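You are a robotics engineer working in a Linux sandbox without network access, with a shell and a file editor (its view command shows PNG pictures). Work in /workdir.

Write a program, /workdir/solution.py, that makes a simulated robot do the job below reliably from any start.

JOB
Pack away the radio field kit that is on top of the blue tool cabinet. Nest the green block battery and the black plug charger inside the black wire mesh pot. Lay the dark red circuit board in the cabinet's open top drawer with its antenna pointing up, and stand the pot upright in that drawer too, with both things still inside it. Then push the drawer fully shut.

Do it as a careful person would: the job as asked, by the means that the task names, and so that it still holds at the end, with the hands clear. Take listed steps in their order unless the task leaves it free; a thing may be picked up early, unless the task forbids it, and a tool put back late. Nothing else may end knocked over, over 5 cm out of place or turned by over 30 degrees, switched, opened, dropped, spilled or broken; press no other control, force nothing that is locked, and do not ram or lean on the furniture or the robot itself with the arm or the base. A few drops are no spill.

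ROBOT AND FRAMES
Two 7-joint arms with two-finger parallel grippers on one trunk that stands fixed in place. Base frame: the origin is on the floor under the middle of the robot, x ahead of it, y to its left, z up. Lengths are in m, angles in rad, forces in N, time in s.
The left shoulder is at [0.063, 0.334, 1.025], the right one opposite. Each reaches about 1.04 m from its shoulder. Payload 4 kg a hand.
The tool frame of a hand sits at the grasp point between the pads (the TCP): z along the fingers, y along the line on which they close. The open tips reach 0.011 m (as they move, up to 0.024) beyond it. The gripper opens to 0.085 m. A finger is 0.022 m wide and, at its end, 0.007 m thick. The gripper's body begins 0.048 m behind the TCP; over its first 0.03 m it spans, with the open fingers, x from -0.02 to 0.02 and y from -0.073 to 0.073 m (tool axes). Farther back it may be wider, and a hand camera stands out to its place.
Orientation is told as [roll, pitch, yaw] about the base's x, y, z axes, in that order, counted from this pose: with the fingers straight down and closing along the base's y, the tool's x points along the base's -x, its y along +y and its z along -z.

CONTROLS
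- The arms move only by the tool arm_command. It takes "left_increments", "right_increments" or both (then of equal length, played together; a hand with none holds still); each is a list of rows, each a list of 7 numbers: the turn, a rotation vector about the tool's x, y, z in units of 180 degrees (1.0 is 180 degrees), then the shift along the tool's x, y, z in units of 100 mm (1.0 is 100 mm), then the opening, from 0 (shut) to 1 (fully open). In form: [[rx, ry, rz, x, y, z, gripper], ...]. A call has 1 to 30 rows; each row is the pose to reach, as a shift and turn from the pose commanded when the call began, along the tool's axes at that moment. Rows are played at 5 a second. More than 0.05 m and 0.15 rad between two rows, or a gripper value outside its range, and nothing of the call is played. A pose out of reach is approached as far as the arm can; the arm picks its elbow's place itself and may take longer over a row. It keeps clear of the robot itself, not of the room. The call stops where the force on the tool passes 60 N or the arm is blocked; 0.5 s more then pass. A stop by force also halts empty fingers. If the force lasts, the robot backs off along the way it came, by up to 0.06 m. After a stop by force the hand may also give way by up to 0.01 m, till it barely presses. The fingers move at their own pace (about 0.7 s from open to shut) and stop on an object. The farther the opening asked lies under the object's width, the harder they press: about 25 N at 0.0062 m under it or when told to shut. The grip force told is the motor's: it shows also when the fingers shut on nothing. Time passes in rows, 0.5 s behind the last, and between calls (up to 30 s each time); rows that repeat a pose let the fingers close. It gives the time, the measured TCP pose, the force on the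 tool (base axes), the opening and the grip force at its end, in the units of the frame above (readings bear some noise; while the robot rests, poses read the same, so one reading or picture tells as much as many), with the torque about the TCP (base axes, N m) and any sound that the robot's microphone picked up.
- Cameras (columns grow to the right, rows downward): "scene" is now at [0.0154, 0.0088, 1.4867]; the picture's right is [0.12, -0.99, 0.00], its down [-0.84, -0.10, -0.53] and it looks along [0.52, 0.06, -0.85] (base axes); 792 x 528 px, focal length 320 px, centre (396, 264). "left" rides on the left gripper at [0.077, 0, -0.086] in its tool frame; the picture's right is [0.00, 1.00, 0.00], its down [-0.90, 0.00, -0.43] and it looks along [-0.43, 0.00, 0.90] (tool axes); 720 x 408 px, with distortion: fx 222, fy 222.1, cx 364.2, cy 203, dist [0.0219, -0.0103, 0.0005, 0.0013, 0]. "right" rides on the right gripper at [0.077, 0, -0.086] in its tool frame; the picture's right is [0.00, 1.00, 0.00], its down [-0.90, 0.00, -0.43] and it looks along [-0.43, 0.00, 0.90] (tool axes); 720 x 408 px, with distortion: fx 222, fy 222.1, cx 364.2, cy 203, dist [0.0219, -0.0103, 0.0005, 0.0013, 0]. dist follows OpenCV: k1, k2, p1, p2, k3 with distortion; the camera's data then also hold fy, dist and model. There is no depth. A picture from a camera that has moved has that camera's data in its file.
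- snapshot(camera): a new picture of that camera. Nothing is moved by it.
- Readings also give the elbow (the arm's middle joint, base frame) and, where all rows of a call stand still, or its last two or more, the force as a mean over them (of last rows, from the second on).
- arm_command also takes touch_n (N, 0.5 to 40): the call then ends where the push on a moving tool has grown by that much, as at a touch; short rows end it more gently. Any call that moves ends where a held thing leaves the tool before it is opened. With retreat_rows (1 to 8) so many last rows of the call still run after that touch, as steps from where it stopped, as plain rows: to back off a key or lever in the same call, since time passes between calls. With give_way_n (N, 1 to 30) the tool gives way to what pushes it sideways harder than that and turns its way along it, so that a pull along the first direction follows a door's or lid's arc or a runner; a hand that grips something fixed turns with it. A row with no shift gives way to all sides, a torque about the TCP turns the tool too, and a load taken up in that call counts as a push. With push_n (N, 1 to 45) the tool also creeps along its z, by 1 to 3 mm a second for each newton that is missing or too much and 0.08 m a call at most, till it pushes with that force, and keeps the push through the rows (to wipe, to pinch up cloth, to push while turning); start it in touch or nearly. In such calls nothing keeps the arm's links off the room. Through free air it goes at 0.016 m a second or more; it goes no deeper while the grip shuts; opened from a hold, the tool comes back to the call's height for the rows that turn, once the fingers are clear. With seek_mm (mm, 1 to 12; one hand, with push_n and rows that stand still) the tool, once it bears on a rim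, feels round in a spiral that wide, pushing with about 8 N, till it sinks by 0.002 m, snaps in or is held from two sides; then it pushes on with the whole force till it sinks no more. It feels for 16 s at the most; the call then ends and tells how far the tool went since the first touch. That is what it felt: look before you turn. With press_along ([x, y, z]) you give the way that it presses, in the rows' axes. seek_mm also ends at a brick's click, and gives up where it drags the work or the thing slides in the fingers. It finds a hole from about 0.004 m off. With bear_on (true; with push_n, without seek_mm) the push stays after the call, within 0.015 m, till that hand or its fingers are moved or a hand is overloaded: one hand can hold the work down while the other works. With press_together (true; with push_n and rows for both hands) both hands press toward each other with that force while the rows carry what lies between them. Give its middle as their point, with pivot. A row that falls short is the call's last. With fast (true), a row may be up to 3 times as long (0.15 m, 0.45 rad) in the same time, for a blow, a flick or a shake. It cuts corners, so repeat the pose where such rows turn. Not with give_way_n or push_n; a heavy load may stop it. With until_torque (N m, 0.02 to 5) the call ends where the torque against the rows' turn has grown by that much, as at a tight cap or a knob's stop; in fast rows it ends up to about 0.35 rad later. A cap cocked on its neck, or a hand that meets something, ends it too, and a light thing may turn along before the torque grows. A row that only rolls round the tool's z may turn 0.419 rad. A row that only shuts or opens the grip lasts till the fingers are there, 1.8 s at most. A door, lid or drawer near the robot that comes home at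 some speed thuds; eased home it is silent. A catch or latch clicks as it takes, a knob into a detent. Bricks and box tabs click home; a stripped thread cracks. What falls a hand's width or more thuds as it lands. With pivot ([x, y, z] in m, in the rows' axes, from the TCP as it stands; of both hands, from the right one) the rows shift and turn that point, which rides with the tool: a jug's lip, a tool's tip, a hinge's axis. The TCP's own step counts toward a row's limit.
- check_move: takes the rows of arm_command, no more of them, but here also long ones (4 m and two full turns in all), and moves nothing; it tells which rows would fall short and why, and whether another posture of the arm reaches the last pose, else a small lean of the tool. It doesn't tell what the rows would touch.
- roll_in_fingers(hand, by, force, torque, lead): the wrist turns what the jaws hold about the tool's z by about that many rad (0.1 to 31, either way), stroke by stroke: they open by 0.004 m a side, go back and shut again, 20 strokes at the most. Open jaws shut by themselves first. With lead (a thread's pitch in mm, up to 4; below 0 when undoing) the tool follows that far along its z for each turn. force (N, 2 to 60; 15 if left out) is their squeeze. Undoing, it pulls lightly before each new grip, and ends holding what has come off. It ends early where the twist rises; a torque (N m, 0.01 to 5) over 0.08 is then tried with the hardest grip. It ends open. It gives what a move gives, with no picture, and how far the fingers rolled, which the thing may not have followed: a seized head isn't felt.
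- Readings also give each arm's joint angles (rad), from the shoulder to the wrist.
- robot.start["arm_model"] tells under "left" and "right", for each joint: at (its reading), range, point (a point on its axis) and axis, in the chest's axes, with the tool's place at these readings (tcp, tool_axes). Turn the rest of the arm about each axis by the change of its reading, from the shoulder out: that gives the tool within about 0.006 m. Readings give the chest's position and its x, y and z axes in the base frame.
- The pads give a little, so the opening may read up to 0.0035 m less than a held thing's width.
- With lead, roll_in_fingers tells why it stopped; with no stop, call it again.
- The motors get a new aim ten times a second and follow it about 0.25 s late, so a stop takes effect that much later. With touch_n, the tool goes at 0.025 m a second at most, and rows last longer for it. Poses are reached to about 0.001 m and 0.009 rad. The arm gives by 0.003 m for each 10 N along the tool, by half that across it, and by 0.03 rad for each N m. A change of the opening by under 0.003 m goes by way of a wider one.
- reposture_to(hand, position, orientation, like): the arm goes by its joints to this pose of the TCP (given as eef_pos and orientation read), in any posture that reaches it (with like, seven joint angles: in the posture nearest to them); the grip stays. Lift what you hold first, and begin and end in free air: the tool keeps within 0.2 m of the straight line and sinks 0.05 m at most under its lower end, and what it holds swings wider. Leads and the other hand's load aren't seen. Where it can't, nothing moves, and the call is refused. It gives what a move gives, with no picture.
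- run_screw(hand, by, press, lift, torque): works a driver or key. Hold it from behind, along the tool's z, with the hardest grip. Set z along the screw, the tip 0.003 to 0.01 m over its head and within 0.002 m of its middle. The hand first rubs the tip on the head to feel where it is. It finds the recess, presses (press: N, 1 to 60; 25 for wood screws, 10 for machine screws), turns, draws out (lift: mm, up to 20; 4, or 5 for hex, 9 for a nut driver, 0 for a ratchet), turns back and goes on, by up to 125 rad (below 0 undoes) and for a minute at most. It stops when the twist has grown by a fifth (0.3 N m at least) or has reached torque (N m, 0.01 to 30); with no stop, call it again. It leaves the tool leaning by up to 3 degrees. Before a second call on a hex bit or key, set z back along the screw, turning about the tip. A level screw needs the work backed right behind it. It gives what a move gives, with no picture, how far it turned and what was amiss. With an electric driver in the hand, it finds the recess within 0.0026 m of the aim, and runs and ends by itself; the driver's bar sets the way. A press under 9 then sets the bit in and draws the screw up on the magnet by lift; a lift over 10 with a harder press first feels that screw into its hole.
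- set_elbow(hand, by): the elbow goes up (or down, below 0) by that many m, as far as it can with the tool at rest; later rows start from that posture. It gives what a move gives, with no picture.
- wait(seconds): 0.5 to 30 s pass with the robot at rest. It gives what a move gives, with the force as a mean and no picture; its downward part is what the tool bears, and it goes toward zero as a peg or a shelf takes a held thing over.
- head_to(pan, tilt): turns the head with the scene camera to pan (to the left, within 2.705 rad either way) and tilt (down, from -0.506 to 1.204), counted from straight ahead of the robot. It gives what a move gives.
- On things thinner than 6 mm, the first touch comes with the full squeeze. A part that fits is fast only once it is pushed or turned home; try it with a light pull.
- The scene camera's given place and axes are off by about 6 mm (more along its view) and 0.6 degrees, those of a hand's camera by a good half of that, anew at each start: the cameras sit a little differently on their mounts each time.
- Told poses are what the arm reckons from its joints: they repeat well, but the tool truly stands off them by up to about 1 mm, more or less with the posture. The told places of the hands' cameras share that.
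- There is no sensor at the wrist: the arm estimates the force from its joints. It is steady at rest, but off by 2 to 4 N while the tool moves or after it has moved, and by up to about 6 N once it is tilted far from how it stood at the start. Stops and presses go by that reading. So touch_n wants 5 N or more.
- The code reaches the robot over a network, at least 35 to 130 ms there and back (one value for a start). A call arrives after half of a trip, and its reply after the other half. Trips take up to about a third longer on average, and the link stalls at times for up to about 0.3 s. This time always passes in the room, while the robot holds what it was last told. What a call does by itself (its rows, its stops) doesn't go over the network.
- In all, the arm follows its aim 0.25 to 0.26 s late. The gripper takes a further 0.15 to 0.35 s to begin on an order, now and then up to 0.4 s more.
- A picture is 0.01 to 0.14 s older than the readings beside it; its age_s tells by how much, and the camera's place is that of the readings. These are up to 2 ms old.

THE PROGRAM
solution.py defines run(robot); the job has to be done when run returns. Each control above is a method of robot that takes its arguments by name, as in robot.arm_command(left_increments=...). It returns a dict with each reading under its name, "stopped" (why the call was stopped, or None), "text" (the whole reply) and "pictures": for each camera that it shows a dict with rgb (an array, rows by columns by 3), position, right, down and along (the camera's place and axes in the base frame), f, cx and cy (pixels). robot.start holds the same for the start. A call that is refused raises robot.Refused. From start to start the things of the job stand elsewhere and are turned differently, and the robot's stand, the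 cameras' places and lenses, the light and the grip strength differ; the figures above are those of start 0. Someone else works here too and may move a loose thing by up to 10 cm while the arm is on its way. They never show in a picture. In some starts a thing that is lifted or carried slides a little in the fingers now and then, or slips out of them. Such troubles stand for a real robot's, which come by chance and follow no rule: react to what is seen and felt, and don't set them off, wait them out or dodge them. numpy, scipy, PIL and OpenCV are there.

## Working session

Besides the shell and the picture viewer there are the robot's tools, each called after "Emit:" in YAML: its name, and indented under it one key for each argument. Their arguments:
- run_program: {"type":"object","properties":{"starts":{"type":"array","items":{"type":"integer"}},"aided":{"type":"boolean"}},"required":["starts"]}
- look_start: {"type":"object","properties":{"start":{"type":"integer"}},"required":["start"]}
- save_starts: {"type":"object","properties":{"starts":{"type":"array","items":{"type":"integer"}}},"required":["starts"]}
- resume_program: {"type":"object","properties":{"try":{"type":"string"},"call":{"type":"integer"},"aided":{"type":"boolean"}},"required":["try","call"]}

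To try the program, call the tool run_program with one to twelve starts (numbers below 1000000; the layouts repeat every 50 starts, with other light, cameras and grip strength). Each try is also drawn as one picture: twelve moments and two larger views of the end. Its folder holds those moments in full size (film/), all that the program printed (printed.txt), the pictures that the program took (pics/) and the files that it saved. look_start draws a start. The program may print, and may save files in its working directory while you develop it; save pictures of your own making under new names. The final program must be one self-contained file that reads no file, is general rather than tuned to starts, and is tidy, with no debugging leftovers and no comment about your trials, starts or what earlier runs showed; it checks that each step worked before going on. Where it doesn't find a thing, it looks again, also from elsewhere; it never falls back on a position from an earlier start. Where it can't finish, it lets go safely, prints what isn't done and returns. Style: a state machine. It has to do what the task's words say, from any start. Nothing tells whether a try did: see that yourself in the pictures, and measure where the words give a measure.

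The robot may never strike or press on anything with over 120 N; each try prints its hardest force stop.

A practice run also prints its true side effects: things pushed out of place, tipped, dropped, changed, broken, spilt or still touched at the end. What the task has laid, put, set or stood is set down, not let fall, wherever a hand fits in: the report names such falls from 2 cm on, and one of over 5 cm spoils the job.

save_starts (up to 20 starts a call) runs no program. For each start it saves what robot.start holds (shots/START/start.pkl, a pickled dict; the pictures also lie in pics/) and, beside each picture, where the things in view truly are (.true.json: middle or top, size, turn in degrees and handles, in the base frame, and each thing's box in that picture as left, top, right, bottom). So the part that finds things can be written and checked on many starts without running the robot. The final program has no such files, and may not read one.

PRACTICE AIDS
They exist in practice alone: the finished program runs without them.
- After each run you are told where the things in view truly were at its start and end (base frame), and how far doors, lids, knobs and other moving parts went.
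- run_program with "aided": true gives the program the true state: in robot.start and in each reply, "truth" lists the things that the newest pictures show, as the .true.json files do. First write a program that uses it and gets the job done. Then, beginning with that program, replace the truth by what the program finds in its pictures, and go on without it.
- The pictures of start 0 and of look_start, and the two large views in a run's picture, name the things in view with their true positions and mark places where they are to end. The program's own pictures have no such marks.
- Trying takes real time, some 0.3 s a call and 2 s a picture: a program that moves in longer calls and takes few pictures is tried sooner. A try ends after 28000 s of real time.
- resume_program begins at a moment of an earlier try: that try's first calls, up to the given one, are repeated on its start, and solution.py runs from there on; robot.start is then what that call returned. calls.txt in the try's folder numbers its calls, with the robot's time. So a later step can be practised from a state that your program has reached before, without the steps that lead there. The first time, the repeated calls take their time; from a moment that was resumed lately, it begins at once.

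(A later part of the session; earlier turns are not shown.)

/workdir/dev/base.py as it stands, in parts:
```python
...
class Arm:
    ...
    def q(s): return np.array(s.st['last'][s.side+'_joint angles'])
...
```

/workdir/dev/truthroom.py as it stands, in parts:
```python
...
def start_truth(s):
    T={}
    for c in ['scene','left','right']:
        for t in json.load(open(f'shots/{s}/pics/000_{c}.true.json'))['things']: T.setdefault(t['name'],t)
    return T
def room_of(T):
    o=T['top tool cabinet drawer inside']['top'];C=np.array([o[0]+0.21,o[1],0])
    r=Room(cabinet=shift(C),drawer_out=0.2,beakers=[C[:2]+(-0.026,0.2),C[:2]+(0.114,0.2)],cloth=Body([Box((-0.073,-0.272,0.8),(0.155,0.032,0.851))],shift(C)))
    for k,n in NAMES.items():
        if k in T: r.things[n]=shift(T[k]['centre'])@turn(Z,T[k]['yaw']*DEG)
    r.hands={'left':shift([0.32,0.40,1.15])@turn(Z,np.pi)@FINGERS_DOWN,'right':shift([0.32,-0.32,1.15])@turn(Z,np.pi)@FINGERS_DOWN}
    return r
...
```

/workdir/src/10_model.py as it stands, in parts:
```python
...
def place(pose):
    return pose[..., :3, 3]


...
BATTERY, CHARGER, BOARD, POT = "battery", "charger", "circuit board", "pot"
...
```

```bash
cd /workdir && ls -la . src dev && cat src/10_model.py
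```

```text
.:
total 60
drwxr-xr-x  9 agent agent 4096 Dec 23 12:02 .
drwxr-xr-x 22 root  root  4096 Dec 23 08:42 ..
drwxr-xr-x  2 agent agent 4096 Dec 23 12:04 dev
-rw-r--r--  1 agent agent  400 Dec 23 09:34 mont.py
drwxr-xr-x  2 agent agent 4096 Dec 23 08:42 pics
drwxr-xr-x  7 agent agent 4096 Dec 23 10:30 runs
drwxr-xr-x 42 agent agent 4096 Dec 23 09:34 shots
-rw-r--r--  1 agent agent 5738 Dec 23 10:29 solution.py
drwxr-xr-x  2 agent agent 4096 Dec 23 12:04 src
drwxr-xr-x  3 agent agent 4096 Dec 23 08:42 start0
-rw-r--r--  1 agent agent  674 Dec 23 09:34 tab.py
-rw-r--r--  1 agent agent  742 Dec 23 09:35 tab2.py
drwxr-xr-x  2 agent agent 4096 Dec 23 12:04 v

dev:
total 60
drwxr-xr-x 2 agent agent 4096 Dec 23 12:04 .
drwxr-xr-x 9 agent agent 4096 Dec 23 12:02 ..
-rw-r--r-- 1 agent agent 1351 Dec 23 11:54 ba.py
-rw-r--r-- 1 agent agent 2818 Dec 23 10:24 base.py
-rw-r--r-- 1 agent agent  240 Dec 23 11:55 cal0.npy
-rw-r--r-- 1 agent agent 1458 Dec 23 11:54 cam.py
-rw-r--r-- 1 agent agent 1327 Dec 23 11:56 drw.py
-rw-r--r-- 1 agent agent 1137 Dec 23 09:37 e1.py
-rw-r--r-- 1 agent agent 1964 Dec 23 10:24 e2.py
-rw-r--r-- 1 agent agent 2920 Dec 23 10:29 e3.py
-rw-r--r-- 1 agent agent 1731 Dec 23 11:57 hand.py
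-rw-r--r-- 1 agent agent 2077 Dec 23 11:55 lip.py
-rw-r--r-- 1 agent agent  475 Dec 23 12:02 t1.py
-rw-r--r-- 1 agent agent  962 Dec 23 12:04 t2.py
-rw-r--r-- 1 agent agent  893 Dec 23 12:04 truthroom.py

src:
total 36
drwxr-xr-x 2 agent agent  4096 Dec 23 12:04 .
drwxr-xr-x 9 agent agent  4096 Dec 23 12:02 ..
-rw-r--r-- 1 agent agent 11260 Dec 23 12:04 10_model.py
-rw-r--r-- 1 agent agent 15172 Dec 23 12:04 20_plan.py
"""Pack the radio field kit into the top drawer of the blue tool cabinet.

A state machine (class Job) looks at the cabinet, nests the battery and the charger in the
pot, lays the board in the drawer, stands the pot beside it and pushes the drawer shut.
Everything is located in the cameras' pictures; only the sizes of the robot, the furniture
and the things are built in. Poses are 4 x 4 matrices in the base frame, in m and rad.
"""
from dataclasses import dataclass, field
from itertools import product

import cv2
import numpy as np
from scipy.optimize import least_squares, minimize
from scipy.spatial.transform import Rotation

# ---------------------------------------------------------------------------- geometry

X, Y, Z = np.eye(3)
DEG = np.pi / 180


def shift(offset):
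    """The translation(s) by offset."""
    offset = np.asarray(offset, float)
    pose = np.tile(np.eye(4), offset.shape[:-1] + (1, 1))
    pose[..., :3, 3] = offset
    return pose


def turn(axis, angle=1.0):
    """The rotation(s) by angle about axis."""
    vector = np.asarray(angle, float)[..., None] * axis
    pose = shift(np.zeros_like(vector))
    matrices = Rotation.from_rotvec(vector.reshape(-1, 3)).as_matrix()
    pose[..., :3, :3] = matrices.reshape(vector.shape[:-1] + (3, 3))
    return pose


def inverse(pose):
    return np.linalg.inv(pose)


def place(pose):
    return pose[..., :3, 3]


def axes_of(pose):
    """The pose(s) moved to the origin."""
    return shift(-place(pose)) @ pose


def carry(pose, points):
    """The points (n x 3) as seen from outside the pose(s)."""
    return points @ np.swapaxes(pose[..., :3, :3], -1, -2) + pose[..., None, :3, 3]


def rotation_vector(pose):
    return Rotation.from_matrix(pose[..., :3, :3]).as_rotvec()


def length(vector):
    return np.linalg.norm(vector, axis=-1)


def unit(vector):
    return vector / np.maximum(length(vector), 1e-9)[..., None]


def grid(*ranges):
    """All combinations of the values, as one array for each range."""
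    return [values.ravel() for values in np.meshgrid(*ranges, indexing="ij")]


def ring(radius, height, count):
    angle = np.linspace(0, 2 * np.pi, count, endpoint=False)
    return np.stack([radius * np.cos(angle), radius * np.sin(angle), 0 * angle + height], -1)


def wrap(angle):
    return (angle + np.pi) % (2 * np.pi) - np.pi


@dataclass
class Box:
    low: tuple
    high: tuple

    @property
    def middle(self):
        return (np.array(self.low) + self.high) / 2

    @property
    def half(self):
        return (np.array(self.high) - self.low) / 2

    def points(self):
        return np.array(list(product(*zip(self.low, self.high))))

    def edge_points(self, spacing=0.02):
        steps = [np.linspace(a, b, int((b - a) / spacing) + 2) for a, b in zip(self.low, self.high)]
        points = np.stack(grid(*steps), -1)
        return points[np.isclose(np.abs(points - self.middle), self.half).sum(1) >= 2]

    def distance(self, points):
        over = np.abs(points - self.middle) - self.half
        return length(np.maximum(over, 0)) + np.minimum(over.max(-1), 0)


@dataclass
class Tube:
    """An upright cylinder about the z axis; solid if inner is 0."""
    inner: float
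    outer: float
    low: float
    high: float

    def points(self):
        return np.vstack([ring(self.outer, z, 16) for z in (self.low, self.high)])

    def edge_points(self, spacing=0.05):
        heights = np.linspace(self.low, self.high, int((self.high - self.low) / spacing) + 2)
        return np.vstack([ring(self.outer, z, 12) for z in heights])

    def distance(self, points):
        radius = length(points[..., :2])
        across = np.maximum(radius - self.outer, self.inner - radius if self.inner else -1)
        along = np.maximum(points[..., 2] - self.high, self.low - points[..., 2])
        outside = np.hypot(np.maximum(across, 0), np.maximum(along, 0))
        return outside + np.minimum(np.maximum(across, along), 0)


@dataclass
class Body:
    """A rigid set of boxes and tubes at a pose."""
    parts: list
    pose: np.ndarray = field(default_factory=lambda: np.eye(4))

    def distance(self, points):
        own = (points - place(self.pose)) @ self.pose[:3, :3]
        return np.min([part.distance(own) for part in self.parts], axis=0)


def clearance(bodies, poses, balls):
    """For each pose, the least gap between the balls (x, y, z, radius) on it and the bodies."""
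    centres = carry(poses, balls[:, :3])
    return np.min([(body.distance(centres) - balls[:, 3]).min(-1) for body in bodies], axis=0)


# ---------------------------------------------------------------------------- the things

BATTERY, CHARGER, BOARD, POT = "battery", "charger", "circuit board", "pot"
POT_INNER, POT_OUTER, POT_HEIGHT, POT_FLOOR = 0.036, 0.040, 0.098, 0.004
BEAKER_RADIUS, BEAKER_HEIGHT = 0.035, 0.095

# The first part of a battery, charger or board is the one that the fingers take.
SHAPES = {
    BATTERY: [Box((-0.013, -0.009, -0.024), (0.013, 0.009, 0.021)),
              Box((-0.010, -0.004, 0.021), (0.010, 0.004, 0.024))],
    CHARGER: [Box((-0.031, -0.018, -0.012), (0.012, 0.018, 0.012)),
              Box((0.012, -0.0115, -0.002), (0.031, 0.0115, 0.002))],
    BOARD: [Box((-0.0305, -0.058, -0.008), (0.0305, 0.058, 0.008)),
            Box((-0.009, -0.050, 0.004), (0.057, -0.019, 0.013)),
            Box((0.010, 0.035, 0.0), (0.028, 0.056, 0.014)),
            Box((0.033, -0.045, 0.013), (0.042, -0.036, 0.062))],
    POT: [Tube(POT_INNER, POT_OUTER, -POT_HEIGHT / 2, POT_HEIGHT / 2),
          Tube(0, POT_OUTER, -POT_HEIGHT / 2, POT_FLOOR - POT_HEIGHT / 2)],
}


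def outline(name):
    """Points that span the thing, in its own frame."""
    return np.vstack([part.points() for part in SHAPES[name]])


def lowest(name, pose):
    return carry(pose, outline(name))[..., 2].min(-1)


def resting(name, pose, level):
    """The pose(s), raised or lowered so that the thing stands on that level."""
    return shift((level - lowest(name, pose))[..., None] * Z) @ pose


# ---------------------------------------------------------------------------- the cabinet
# Its frame lies on the floor under the middle of its top, with x toward its back.

TOP, LIP_TOP, DRAWER_FLOOR, DRAWER_TOP, HANDLE_HEIGHT = 0.85, 0.8605, 0.706, 0.821, 0.803
MAT_HALF, TOP_HALF = np.array([0.222, 0.322]), np.array([0.230, 0.330])
DRAWER_HALF, PANEL_HALF, PANEL_THICKNESS, HANDLE_DEPTH = 0.29, 0.305, 0.016, 0.033
SIDE_WALL, BACK_WALL = -0.49, 0.24
GAP = 0.004  # the least room that any planned move leaves


def furniture(drawer_out):
    """The cabinet, its drawer and what adjoins it; fingertips may come close to the floors."""
    (x, y), (mat_x, mat_y) = TOP_HALF, MAT_HALF
    panel = -x - drawer_out
    parts = [Box((-x, -y, DRAWER_TOP), (x, y, TOP - GAP)),
             Box((panel, -y, 0), (x, y, DRAWER_FLOOR - GAP)),
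             Box((panel, -PANEL_HALF, 0), (panel + PANEL_THICKNESS, PANEL_HALF, DRAWER_TOP)),
             Box((panel - HANDLE_DEPTH, -PANEL_HALF, 0.79), (panel, PANEL_HALF, DRAWER_TOP - GAP)),
             Box((-2, -2, 0), (1, SIDE_WALL + 0.02, 3)),
             Box((BACK_WALL, -2, 0), (1, 2, 3)),
             Box((-2, y + 0.03, 0), (1, 2, 0.90))]
    for sign in (-1, 1):
        xs, ys = sorted([sign * mat_x, sign * x]), sorted([sign * mat_y, sign * y])
        sides = sorted([sign * DRAWER_HALF, sign * y])
        parts += [Box((xs[0], -y, DRAWER_TOP), (xs[1], y, LIP_TOP)),
                  Box((-x, ys[0], DRAWER_TOP), (x, ys[1], LIP_TOP)),
                  Box((panel, sides[0], 0), (x, sides[1], DRAWER_TOP))]
    return parts


# ---------------------------------------------------------------------------- the robot

SIDES = ("left", "right")
MIRROR = {"left": np.eye(4), "right": np.diag([1.0, -1.0, 1.0, 1.0])}
SHOULDER = np.array([0.06, 0.33, 1.025])
UPPER_ARM, FOREARM, HAND = 0.4208, 0.3143, 0.3097
FULL_OPENING = 0.085
FINGERS_DOWN = np.diag([-1.0, 1.0, -1.0, 1.0])
HAND_CAMERA = shift([0.077, 0, -0.086]) @ turn(Y, -25.5 * DEG) @ turn(Z, 90 * DEG)
TRUNK = Body([Box((-0.2, -0.46, 0), (0.16, 0.46, 0.92)), Box((-0.2, -0.09, 0), (0.10, 0.09, 1.7))])


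def posture(side, pose):
    """The joint angles that reach the pose(s) with the elbow up, and how far the wrist is out."""
    pose = MIRROR[side] @ pose @ MIRROR[side]
    wrist = place(pose) - HAND * pose[..., :3, 2] - SHOULDER
    reach = length(wrist)
    span = np.clip(reach, 0.15, UPPER_ARM + FOREARM - 1e-4)
    heading = np.arctan2(wrist[..., 1], wrist[..., 0])
    bend = np.arccos((span ** 2 - UPPER_ARM ** 2 - FOREARM ** 2) / (2 * UPPER_ARM * FOREARM))
    lean = (np.arccos(wrist[..., 2] / reach)
            - np.arccos((span ** 2 + UPPER_ARM ** 2 - FOREARM ** 2) / (2 * span * UPPER_ARM)))
    hand = turn(Y, -lean - bend) @ turn(Z, -heading) @ pose
    joints = [-heading, lean, 0 * lean, bend, np.arctan2(hand[..., 1, 2], hand[..., 0, 2]),
              np.arccos(np.clip(hand[..., 2, 2], -1, 1)), np.arctan2(-hand[..., 2, 1], hand[..., 2, 0])]
    return np.stack(joints, -1), reach


def tool_pose(side, joints):
    """The pose(s) of the tool at these joint angles."""
    q = np.moveaxis(joints, -1, 0)
    pose = (shift(SHOULDER) @ turn(Z, -q[0]) @ turn(Y, q[1]) @ turn(Z, q[2]) @ shift(UPPER_ARM * Z)
            @ turn(Y, q[3]) @ turn(Z, q[4]) @ shift(FOREARM * Z)
            @ turn(Y, q[5]) @ turn(Z, q[6] + np.pi) @ shift(HAND * Z))
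    return MIRROR[side] @ pose @ MIRROR[side]


def strain(side, pose):
    """0 for pose(s) that the arm takes with ease, rising toward its limits, infinite beyond."""
    joints, reach = posture(side, pose)
    q = np.abs(np.moveaxis(joints, -1, 0))
    used = np.stack([(reach - 0.69) / 0.041, (q[0] - 1.3) / 0.6, (q[3] - 2.15) / 0.27, (q[4] - 1.3) / 0.7,
                     (q[5] - 1.8) / 0.19, (0.6 - q[5]) / 0.35, (q[6] - 2.3) / 0.55])
    return np.where(used.max(0) > 1, np.inf, (np.maximum(used, 0) ** 2).sum(0))


def fingertip(opening):
    """How far the fingertips reach beyond the TCP."""
    return np.sqrt(0.0575 ** 2 - (opening / 2 - 0.0057) ** 2) - 0.0332


PAD_BALLS = 16  # so many of the hand's balls, the first ones, make up the fingers' ends


def hand_balls(opening):
    """Balls (x, y, z, radius) that cover the hand and the wrist, in the tool frame."""
    tip, half = fingertip(opening), opening / 2
    finger = [(0.004, 0.004, 0.004), (0.004, 0.013, 0.004), (0.0045, 0.022, 0.0045), (0.006, 0.031, 0.005),
              (0.010, 0.043, 0.007), (0.022, 0.051, 0.009)]
    balls = [(x, sign * (half + out), tip - back, radius)
             for out, back, radius in finger for sign in (-1, 1) for x in (-0.007, 0.007)]
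    for sign in (-1, 1):
        balls += [(0, sign * (half + 0.007), tip - 0.060, 0.019), (0, sign * (0.5 * half + 0.036), tip - 0.072, 0.016),
                  (0, sign * (0.15 * half + 0.049), tip - 0.092, 0.016)]
    balls += [(0, 0, -0.072, 0.026), (0, 0, -0.10, 0.042), (0, 0, -0.135, 0.047), (0, 0, -0.17, 0.048),
              (0, 0, -0.21, 0.048), (0, 0, -0.26, 0.05), (0, 0, -HAND, 0.06),
              (0.083, 0, -0.099, 0.024), (0.055, 0, -0.12, 0.018), (-0.042, 0, -0.118, 0.022)]
    balls += [(0.056, y, -0.148, 0.021) for y in (-0.03, 0, 0.03)]
    return np.array(balls)


HAND_BALLS = len(hand_balls(0))
```

```bash
cd /workdir && cat src/20_plan.py && cat dev/truthroom.py dev/t2.py
```

```text
# ---------------------------------------------------------------------------- planning

TRAVEL_GAP = 0.02   # room kept on the way from one place to another
APPROACH = 0.06     # the straight last stretch toward a grasp
LET_GO = 0.005      # the fingers open by this much more than a thing's width to release it
RIM_WIDTH = POT_OUTER - POT_INNER
GRIP_DEPTH = {BATTERY: 0.019, CHARGER: 0.016, BOARD: 0.0145, POT: 0.024}
# A slanted grasp lets a small thing hang deep into the pot and pass its rim with room to spare.
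BEST_SLANT = {BATTERY: 40 * DEG, CHARGER: 45 * DEG, BOARD: 0, POT: 0}


@dataclass
class Room:
    """What is known of the workplace."""
    cabinet: np.ndarray = None
    drawer_out: float = 0.0
    things: dict = field(default_factory=dict)
    beakers: list = field(default_factory=list)
    cloth: Body = None
    hands: dict = field(default_factory=dict)

    def obstacles(self, side, without=(), lidded=False):
        """All that this hand has to keep clear of; lidded counts the pot as solid."""
        bodies = [Body(furniture(self.drawer_out), self.cabinet), TRUNK]
        bodies += [Body([Tube(0, BEAKER_RADIUS + 0.006, TOP, TOP + BEAKER_HEIGHT + 0.003)], shift([*spot, 0]))
                   for spot in self.beakers]
        bodies += [Body([Box((-0.06, -0.07, -HAND - 0.05), (0.10, 0.07, 0.02))], pose)
                   for other, pose in self.hands.items() if other != side]
        for name, pose in self.things.items():
            if name in without or (POT in without and self.nested(name)):
                continue
            solid = [Tube(0, POT_OUTER, -POT_HEIGHT / 2, POT_HEIGHT / 2)]
            bodies.append(Body(solid if name == POT and lidded else SHAPES[name], pose))
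        return bodies + ([self.cloth] if self.cloth else [])

    def nested(self, name):
        if name not in (BATTERY, CHARGER) or name not in self.things or POT not in self.things:
            return False
        spot = place(inverse(self.things[POT]) @ self.things[name])
        return length(spot[:2]) < POT_INNER and abs(spot[2]) < POT_HEIGHT / 2

    def in_drawer(self, name):
        if name not in self.things:
            return False
        x, y, _ = place(inverse(self.cabinet) @ self.things[name])
        return (x > -TOP_HALF[0] - self.drawer_out and abs(y) < DRAWER_HALF
                and abs(lowest(name, self.things[name]) - DRAWER_FLOOR) < 0.02)


@dataclass
class Grasp:
    name: str
    side: str
    pose: np.ndarray      # the tool when the fingers shut
    hold: np.ndarray      # the thing in the tool frame once they have
    width: float
    opening: float        # the fingers on the way in

    @property
    def ready(self):
        return self.pose @ shift(-APPROACH * Z)

    def balls(self, opening=None):
        """The hand with the thing in it."""
        load = carry(self.hold, np.vstack([part.edge_points() for part in SHAPES[self.name]]))
        return np.vstack([hand_balls(opening or self.width), np.c_[load, np.zeros(len(load))]])


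def line(start, end, step=0.008, angle=0.06):
    """Poses from start to end, evenly spaced, both included."""
    offset, vector = place(end) - place(start), rotation_vector(inverse(start) @ end)
    count = int(max(length(offset) / step, length(vector) / angle)) + 2
    share = np.linspace(0, 1, count)
    return shift(share[:, None] * offset) @ start @ turn(vector, share)


def passable(side, poses, balls, bodies, gap):
    """Whether the arm can follow the poses without a flip, keeping the gap."""
    if not np.isfinite(strain(side, poses)).all():
        return False
    if np.abs(np.diff(posture(side, poses)[0], axis=0)).max(initial=0) > 0.6:
        return False
    return clearance(bodies, poses, balls).min() >= gap


def sweeps(side, start, end, upright):
    """Ways across from start to end, before any obstacle is considered."""
    offset = place(end) - place(start)
    if upright:
        yaw = rotation_vector(end @ inverse(start))[2]
        for angle in (yaw, yaw - 2 * np.pi * np.sign(yaw)):
            share = np.linspace(0, 1, int(length(offset) / 0.015 + abs(angle) / 0.12) + 2)
            early, late = np.minimum(2 * share, 1), np.maximum(2 * share - 1, 0)
            for moved, turned in ((share, share), (early, late), (late, early)):
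                yield shift(place(start) + moved[:, None] * offset) @ turn(Z, turned * angle) @ axes_of(start)
        return
    first, last = posture(side, start)[0], posture(side, end)[0]
    share = np.linspace(0, 1, int(max(length(offset) / 0.015, np.abs(last - first).max() / 0.08)) + 2)[:, None]
    poses = tool_pose(side, first + share * (last - first))
    yield shift(place(start) + share * offset) @ axes_of(poses)
    yield poses


def route(side, start, end, balls, bodies, loaded=False, upright=False):
    """Legs (lists of poses) from start to end that pass over everything, or None.

    A load is kept as low as its way allows, so that it has not far to fall if it slips.
    """
    gap = min(GAP, clearance(bodies, np.array([start, end]), balls).min()) - 0.001
    lifts = np.arange(0, 0.25, 0.01)
    for back in (0, 0.03, 0.07, 0.12):
        out = start @ shift(-back * Z)
        for poses in sweeps(side, out, end, upright):
            if loaded:
                bottom = (carry(poses, balls[:, :3])[..., 2] - balls[:, 3]).min(-1)
                poses = shift((TOP + TRAVEL_GAP - bottom)[:, None] * Z) @ poses
            if not np.isfinite(strain(side, poses)).all():
                continue
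            raised = shift(lifts[:, None, None] * Z) @ poses
            blocked = clearance(bodies, raised, balls) < TRAVEL_GAP
            need = np.pad((blocked * (lifts[:, None] + 0.01)).max(0), 1, mode="edge")
            poses = shift(np.max([need[:-2], need[1:-1], need[2:]], axis=0)[:, None] * Z) @ poses
            across = np.concatenate([line(a, b, 0.02, 0.12)[:-1] for a, b in zip(poses, poses[1:])] + [poses[-1:]])
            legs = [np.concatenate([line(start, out), line(out, poses[0])]), across, line(poses[-1], end)]
            if passable(side, np.concatenate(legs), balls, bodies, gap):
                return legs
    return None


def grip_lines(name, pose):
    """Where the fingers can take the thing: point on its top, closing direction, width, room along it."""
    if name == POT:
        for out in ring(1, 0, 18):
            yield place(pose) + (POT_OUTER - RIM_WIDTH / 2) * out + POT_HEIGHT / 2 * Z, out, RIM_WIDTH, 0
        return
    part, axes = SHAPES[name][0], pose[:3, :3].T
    top = carry(pose, part.middle[None])[0] + np.abs(axes[:, 2]) @ part.half * Z
    if name == BOARD:
        for along in (-0.002, 0.004, 0.012):
            yield top + along * axes[1], unit(axes[0] * (1, 1, 0)), 2 * part.half[0], 0
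        return
    for axis in (0, 1) if name == BATTERY else (1, 2):
        if abs(axes[axis, 2]) < 0.5:
            closing = unit(axes[axis] * (1, 1, 0))
            yield top, closing, 2 * part.half[axis], max(np.abs(axes @ np.cross(closing, Z)) @ part.half - 0.012, 0)


def grasp_choices(name, pose):
    """Yields, for each grip line, tool poses, the same as if square to the thing, the width and the costs."""
    askew = np.array([0, -1, 1, -2, 2])
    leans = askew * 7 * DEG if name in (BATTERY, CHARGER) else [0.0]
    skews = askew * 10 * DEG if name != POT else [0.0]
    flip, slant, lean, skew = grid([0, np.pi], np.arange(-60, 61, 7.5) * DEG, leans, skews)
    cost = ((np.abs(slant) - BEST_SLANT[name]) / (25 * DEG)) ** 2 + (lean / (5 * DEG)) ** 2 + (skew / (7 * DEG)) ** 2
    for top, closing, width, spare in grip_lines(name, pose):
        heading = turn(Z, np.arctan2(closing[1], closing[0]) - np.pi / 2)
        upright = turn(Y, -slant) @ turn(Z, flip) @ FINGERS_DOWN
        square, actual = heading @ upright, heading @ turn(Z, skew) @ turn(X, lean) @ upright
        corner = 0.008 * np.cos(slant) + 0.011 * np.abs(np.sin(slant))
        deepest = np.maximum(top[2] - GRIP_DEPTH[name] - 0.006 * np.abs(np.sin(slant)),
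                             lowest(name, pose) + 0.0015 + (width / 2 + 0.015) * np.abs(np.sin(lean)))
        point = top - np.outer(np.clip(slant / (45 * DEG), -1, 1) * spare, heading[:3, 0])
        point[:, 2] = deepest + corner
        pad = shift((0.008 - fingertip(width)) * Z)
        yield shift(point) @ actual @ pad, shift(point) @ square @ pad, width, cost


def grasps(room, name, sides=SIDES, like=None):
    """The reachable, unobstructed grasps of a thing, best first; like is a pose to keep near."""
    pose, found = room.things[name], []
    for side, (tools, squares, width, cost) in product(sides, list(grasp_choices(name, pose))):
        ready = tools @ shift(-APPROACH * Z)
        cost = cost + strain(side, tools) + strain(side, ready)
        if like is not None:
            cost = cost + 4 * length(rotation_vector(inverse(like) @ tools))
        keep = np.argsort(cost)[:min(np.isfinite(cost).sum(), 120)]
        if not len(keep):
            continue
        tools, squares, cost = tools[keep], squares[keep], cost[keep]
        others, itself = room.obstacles(side, without=[name]), room.obstacles(side)
        shut = clearance(others, tools, hand_balls(width))
        way_in = tools @ shift(-np.linspace(0, APPROACH, 5)[:, None, None] * Z)
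        for extra, narrowness in ((0.024, 0), (0.016, 0.4), (0.010, 1.5)):
            opening = min(width + extra, FULL_OPENING)
            gap = np.minimum(clearance(itself, way_in, hand_balls(opening)).min(0), shut)
            total = cost + narrowness + (np.maximum(0.008 - gap, 0) / 0.004) ** 2
            found += [(total[i], Grasp(name, side, tools[i], inverse(squares[i]) @ pose, width, opening))
                      for i in np.flatnonzero(gap >= GAP)]
    return sorted(found, key=lambda entry: entry[0])


def nestings(room, grasp):
    """Ways into the pot for the held thing, best first: the tool's pose over the rim and at the release."""
    pot = place(room.things[POT])
    rim = pot[2] + POT_HEIGHT / 2
    floor = max([rim - POT_HEIGHT + POT_FLOOR]
                + [carry(pose, outline(name))[:, 2].max() for name, pose in room.things.items()
                   if name != grasp.name and room.nested(name)])
    outward = unit((pot - MIRROR[grasp.side][:3, :3] @ SHOULDER) * (1, 1, 0))
    yaw, slant = grid(np.arange(0, 360, 15) * DEG, np.arange(0, 46, 5) * DEG)
    tools = turn(np.cross(outward, Z), slant) @ turn(Z, yaw) @ FINGERS_DOWN
    hand = hand_balls(grasp.width + LET_GO)
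    load, fingers = carry(tools @ grasp.hold, outline(grasp.name)), carry(tools, hand[:, :3])

    # Centre what goes in, then lower it until the knuckles are at the rim or the thing at the bottom.
    entering = np.concatenate([load, fingers[:, :PAD_BALLS]], axis=1)[..., :2]
    padding = np.r_[np.zeros(load.shape[1]), hand[:PAD_BALLS, 3]]
    centre = entering.mean(1)
    for step in range(2, 80):
        farthest = (length(entering - centre[:, None]) + padding).argmax(1)
        centre += (entering[np.arange(len(tools)), farthest] - centre) / step
    spare = POT_INNER - (length(entering - centre[:, None]) + padding).max(1)
    inside = np.maximum(POT_INNER - length(fingers[..., :2] - centre[:, None]), 0)
    reach = hand[:, 3] + 0.002
    over_rim = np.where(inside < reach, np.sqrt(np.maximum(reach ** 2 - inside ** 2, 0)) - fingers[..., 2], -1)
    height = np.maximum(rim + over_rim.max(1), floor + 0.001 - load[..., 2].min(1))
    release = shift(np.c_[pot[:2] - centre, height]) @ tools
    bottom = np.minimum(load[..., 2].min(1), (fingers[..., 2] - hand[:, 3]).min(1))
    above = shift(np.c_[pot[:2] - centre, rim + TRAVEL_GAP - bottom]) @ tools

    held = release @ grasp.hold
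    fall = place(held)[:, 2] - floor
    cost = (fall / 0.02 + (np.maximum(0.008 - spare, 0) / 0.003) ** 2 + (slant / (30 * DEG)) ** 2
            + strain(grasp.side, release) + strain(grasp.side, above))
    if grasp.name == BATTERY:  # on its side it leaves the most room for the charger
        cost += 8 * np.maximum(np.abs(held[:, 2, 2]) - np.cos(40 * DEG), 0)
    others = room.obstacles(grasp.side, without=[grasp.name, POT])
    cost[(clearance(others, release, hand) < GAP) | (spare < -0.002)] = np.inf
    return [(cost[i], above[i], release[i]) for i in np.argsort(cost) if np.isfinite(cost[i])]


def settings(room, grasp, spots, level, cost_of):
    """Ways to stand the held thing on one of the spots, best first: the tool's pose above and down."""
    start = grasp.pose @ grasp.hold
    index, yaw = grid(np.arange(len(spots)), np.arange(0, 360, 15) * DEG)
    things = resting(grasp.name, shift(spots[index]) @ turn(Z, yaw) @ axes_of(start), level)
    down = things @ inverse(grasp.hold)
    above = shift((TOP + TRAVEL_GAP - level) * Z) @ down
    cost = cost_of(things) + strain(grasp.side, down) + strain(grasp.side, above)
    cost += 0.15 * np.abs(posture(grasp.side, down)[0][:, 6] - posture(grasp.side, grasp.pose)[0][6])
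    keep = np.argsort(cost)[:np.isfinite(cost).sum()]
    if not len(keep):
        return []
    down, above, cost = down[keep], above[keep], cost[keep]
    # The floor is raised away from, so that the gap tells how much room there is beside the hand.
    way_down = shift(np.linspace(0.02, TOP + TRAVEL_GAP - level, 5)[:, None, None] * Z) @ down
    bodies, balls = room.obstacles(grasp.side, without=[grasp.name]), grasp.balls(grasp.width + 2 * LET_GO)
    gap = np.minimum(clearance(bodies, way_down, balls).min(0), clearance(bodies, down, balls[PAD_BALLS:HAND_BALLS]))
    cost = np.where(gap < 2 * GAP, np.inf, cost + (np.maximum(0.022 - gap, 0) / 0.006) ** 2)
    return [(cost[i], above[i], down[i]) for i in np.argsort(cost) if np.isfinite(cost[i])]


def drawer_places(room, grasp):
    """Ways to set the held thing into the open part of the drawer, away from what is there."""
    middle = -TOP_HALF[0] - (room.drawer_out - PANEL_THICKNESS) / 2
    x, y = grid(middle + np.linspace(-0.03, 0.03, 5), np.linspace(-0.21, 0.21, 13))
    spots = carry(room.cabinet, np.c_[x, y, 0 * x])
    others = [place(pose) for name, pose in room.things.items() if name != grasp.name and room.in_drawer(name)]

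    def cost_of(things):
        sideways = place(inverse(room.cabinet) @ things)[:, 1]
        crowding = sum(np.maximum(0.2 - length(place(things) - other), 0) / 0.03 for other in others)
        leaves_room = np.maximum(sideways + 0.13, 0) / 0.05 if grasp.name == BOARD else 0
        return crowding + leaves_room + 3 * length(place(things @ inverse(grasp.hold)) - place(grasp.pose))

    return settings(room, grasp, spots, DRAWER_FLOOR, cost_of)


def deliveries(room, grasp, limit=6):
    """The best way to where the held thing belongs: cost, legs to the pose above it, that pose and the last."""
    upright = grasp.name in (BOARD, POT)
    choices = drawer_places(room, grasp) if upright else nestings(room, grasp)
    bodies = room.obstacles(grasp.side, without=[grasp.name], lidded=True)
    for cost, above, down in choices[:limit]:
        legs = route(grasp.side, grasp.pose, above, grasp.balls(), bodies, loaded=True, upright=upright)
        if legs:
            return cost, legs, above, down
    return None
import json,pickle,time
NAMES={'block battery':BATTERY,'plug charger':CHARGER,'pen pot':POT,'dark red radio development board':BOARD}
def start_truth(s):
    T={}
    for c in ['scene','left','right']:
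        for t in json.load(open(f'shots/{s}/pics/000_{c}.true.json'))['things']: T.setdefault(t['name'],t)
    return T
def room_of(T):
    o=T['top tool cabinet drawer inside']['top'];C=np.array([o[0]+0.21,o[1],0])
    r=Room(cabinet=shift(C),drawer_out=0.2,beakers=[C[:2]+(-0.026,0.2),C[:2]+(0.114,0.2)],cloth=Body([Box((-0.073,-0.272,0.8),(0.155,0.032,0.851))],shift(C)))
    for k,n in NAMES.items():
        if k in T: r.things[n]=shift(T[k]['centre'])@turn(Z,T[k]['yaw']*DEG)
    r.hands={'left':shift([0.32,0.40,1.15])@turn(Z,np.pi)@FINGERS_DOWN,'right':shift([0.32,-0.32,1.15])@turn(Z,np.pi)@FINGERS_DOWN}
    return r
def tilt(p):return np.degrees(np.arccos(np.clip(-p[2,2],-1,1)))
import sys
for f in('src/10_model.py','src/20_plan.py','dev/truthroom.py'):exec(open(f).read())
for s in map(int,sys.argv[1:]):
    r=room_of(start_truth(s));out=f'{s:2d}';t0=time.time()
    for n in(BATTERY,CHARGER,BOARD,POT):
        G=grasps(r,n);d=None
        for k,(c,g) in enumerate(G[:12]):
            d=deliveries(r,g,3)
            if d:break
        if not d: out+=f' | {n[:3]} NONE({len(G)})';continue
        sq=r.things[n]@inverse(g.hold);mis=np.degrees(length(rotation_vector(inverse(sq)@g.pose)))
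        H=d[3]@g.hold
        out+=f' | {n[:3]} {g.side[0]}{k} c{c:4.1f} t{tilt(g.pose):2.0f} m{mis:2.0f} >c{d[0]:4.1f} t{tilt(d[3]):2.0f}'
        if n in(BATTERY,CHARGER):
            out+=f' lo{lowest(n,H)*1000-850:3.0f} z{place(H)[2]*1000-850:3.0f}'
            r.things[n]=shift(place(r.things[POT])*(1,1,0)+0.865*Z)@(turn(X,np.pi/2) if n==BATTERY else np.eye(4))
        else: r.things[n]=H
    print(out,'%.0fs'%(time.time()-t0),flush=True)
```

View /workdir/start0/pics/000_scene.png

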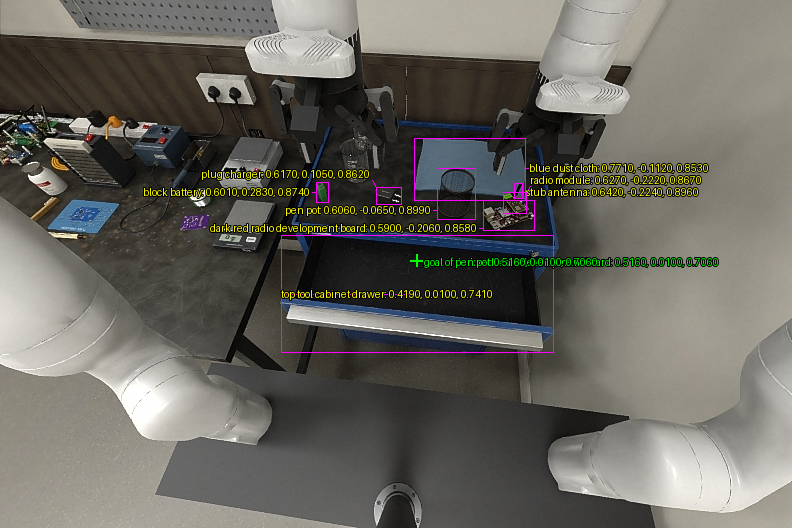

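```bash
cd /workdir && cat > dev/t3.py <<'EOF'
import sys
for f in('src/10_model.py','src/20_plan.py','dev/truthroom.py'):exec(open(f).read())
for s in range(40):
    r=room_of(start_truth(s));C=place(r.cabinet)
    out=f'{s:2d} C({C[0]:.3f},{C[1]:+.2f})'
    for n in(BATTERY,CHARGER,BOARD,POT):
        if n not in r.things: out+=f' | {n[:3]} ---';continue
        p=r.things[n];q=place(p)-C
        out+=f' | {n[:3]} {q[0]:+.3f} {q[1]:+.3f} {np.degrees(np.arctan2(p[1,0],p[0,0])):+4.0f}'
    print(out)
EOF
python3 dev/t3.py
```

```text
 0 C(0.726,+0.01) | bat -0.125 +0.273  +36 | cha -0.109 +0.095 -104 | cir -0.136 -0.216  +28 | pot -0.120 -0.075  -93
 1 C(0.876,-0.09) | bat +0.037 +0.122  -87 | cha -0.195 +0.263 +116 | cir -0.151 -0.216  +14 | pot -0.171 -0.008 -114
 2 C(0.726,-0.04) | bat -0.116 +0.140 -174 | cha -0.124 +0.230 -129 | cir -0.164 -0.217   +9 | pot -0.133 +0.000 -139
 3 C(0.876,+0.01) | bat -0.125 -0.053   +8 | cha -0.194 +0.199 +140 | cir -0.132 -0.207 +159 | pot +0.037 +0.095 -177
 4 C(0.926,-0.04) | bat -0.077 +0.065 +143 | cha -0.186 +0.236 -137 | cir -0.177 -0.175 +112 | pot -0.156 -0.020  -90
 5 C(0.726,-0.04) | bat -0.085 +0.003  +91 | cha -0.189 +0.065 +126 | cir -0.148 -0.238  -16 | pot -0.030 +0.087 -170
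 6 C(0.826,-0.04) | bat -0.043 +0.125 +116 | cha -0.154 +0.244  +58 | cir -0.161 -0.259  +89 | pot -0.176 +0.025 -104
 7 C(0.726,-0.09) | bat -0.126 +0.051 -169 | cha -0.048 +0.101 -147 | cir -0.144 -0.267 +146 | pot -0.166 -0.133  -13
 8 C(0.826,-0.04) | bat +0.005 +0.051  +23 | cha -0.167 +0.294 +171 | cir -0.147 -0.236  +66 | pot -0.178 -0.032   +5
 9 C(0.976,+0.01) | bat -0.090 -0.045 +178 | cha -0.075 +0.085 +174 | cir -0.134 -0.200 -179 | pot -0.177 -0.024  -69
10 C(0.926,-0.04) | bat -0.055 +0.276 -135 | cha -0.146 +0.205 +136 | cir -0.154 -0.212 +148 | pot -0.139 +0.045 +164
11 C(0.776,-0.04) | bat -0.063 +0.291  -71 | cha -0.133 +0.204  +71 | cir -0.135 -0.247 -163 | pot -0.172 -0.102 +164
12 C(0.776,-0.09) | bat -0.040 +0.131  +87 | cha +0.034 +0.292  +66 | cir -0.139 -0.184   -3 | pot -0.134 -0.019 -105
13 C(0.876,+0.01) | bat -0.204 -0.087  +22 | cha -0.020 +0.109  +96 | cir -0.170 -0.247  -26 | pot -0.129 +0.101  -82
14 C(0.726,-0.04) | bat +0.077 +0.096 -141 | cha -0.023 +0.077 -132 | cir -0.153 -0.243  -35 | pot -0.175 +0.149  -40
15 C(0.776,-0.09) | bat -0.105 +0.274 -166 | cha -0.102 +0.128  -94 | cir -0.166 -0.248  +35 | pot -0.183 +0.077  +79
16 C(0.776,-0.04) | bat -0.187 +0.155 +110 | cha -0.058 +0.104  -99 | cir -0.153 -0.136  +50 | pot -0.168 +0.047 +105
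17 C(0.726,-0.09) | bat -0.183 +0.069 +106 | cha -0.092 +0.084  -62 | cir -0.159 -0.176  -41 | pot +0.042 +0.094   +0
18 C(0.876,+0.01) | bat +0.071 +0.139 -177 | cha -0.126 -0.013 -102 | cir -0.140 -0.240 +162 | pot -0.153 +0.099  +84
19 C(0.876,+0.01) | bat -0.126 +0.240  +73 | cha -0.179 +0.245  -83 | cir -0.143 -0.278  +91 | pot -0.159 +0.034 +124
20 C(0.776,-0.04) | bat -0.136 +0.102  -15 | cha -0.181 +0.162 -153 | cir -0.145 -0.160  -90 | pot -0.154 -0.054  +47
21 C(0.776,-0.09) | bat -0.184 -0.094  -13 | cha -0.173 +0.255  +75 | cir -0.142 -0.264 +167 | pot -0.026 +0.089   -4
22 C(0.926,-0.04) | bat -0.067 +0.067 +174 | cha -0.111 +0.238 +101 | cir -0.144 -0.201  +81 | pot -0.159 +0.069   +8
23 C(0.926,-0.04) | bat +0.037 +0.116  +74 | cha -0.120 +0.244 +110 | cir -0.113 -0.185   -3 | pot -0.162 +0.006  -79
24 C(0.876,-0.09) | bat -0.067 +0.292  -17 | cha -0.124 +0.101  +47 | cir -0.141 -0.185 +175 | pot -0.174 +0.208 +140
25 C(0.876,+0.01) | bat +0.040 +0.143 -180 | cha -0.019 +0.118 +179 | cir -0.153 -0.240 +162 | pot -0.176 -0.013 +141
26 C(0.876,-0.09) | bat -0.195 -0.018  -66 | cha -0.022 +0.115  +29 | cir -0.187 -0.240   -2 | pot -0.118 -0.025  -87
27 C(0.926,-0.04) | bat -0.134 +0.140  -20 | cha -0.174 +0.220  +70 | cir -0.164 -0.148  +43 | pot -0.183 -0.013  +26
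28 C(0.826,-0.04) | bat +0.037 +0.126 -136 | cha +0.056 +0.302   +9 | cir -0.153 -0.198  +96 | pot -0.131 -0.008  -14
29 C(0.976,+0.01) | bat -0.182 +0.189   +3 | cha -0.105 +0.135  -61 | cir -0.165 -0.225 +165 | pot -0.137 +0.004  +46
30 C(0.776,-0.09) | bat +0.045 +0.056  -76 | cha -0.177 +0.231  -98 | cir -0.188 -0.037 -180 | pot -0.078 +0.089 +102
31 C(0.876,+0.01) | bat -0.107 +0.057  +99 | cha -0.027 +0.126   -1 | cir -0.150 -0.236   +6 | pot -0.133 -0.059  +32
32 C(0.826,-0.04) | bat +0.038 +0.163   +2 | cha -0.048 +0.101  +55 | cir -0.146 -0.256 +134 | pot -0.137 -0.013 +178
33 C(0.826,-0.04) | bat -0.026 +0.270  +16 | cha -0.130 +0.204 +140 | cir -0.170 -0.094 +174 | pot -0.140 +0.056  +25
34 C(0.776,-0.09) | bat -0.112 +0.051 -126 | cha +0.021 +0.076 -137 | cir -0.164 -0.226 +143 | pot -0.156 -0.020  -90
35 C(0.776,+0.01) | bat +0.047 +0.102  -83 | cha -0.138 +0.228 -107 | cir -0.143 -0.228 +149 | pot -0.141 +0.046 -106
36 C(0.926,-0.04) | bat -0.043 +0.092 +137 | cha -0.007 +0.288   +7 | cir -0.150 -0.184  +86 | pot -0.164 -0.017  -52
37 C(0.826,-0.04) | bat -0.183 +0.289  -29 | cha -0.095 +0.120  -92 | cir -0.153 -0.136 +107 | pot -0.168 +0.013  +42
38 C(0.776,-0.04) | bat +0.023 +0.063  -56 | cha -0.094 +0.288 +143 | cir -0.155 -0.228  +56 | pot -0.138 -0.004  -16
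39 C(0.776,+0.01) | bat -0.203 +0.123 +161 | cha +0.056 +0.107 +174 | cir -0.172 -0.223  +79 | pot -0.165 -0.063 -171
```

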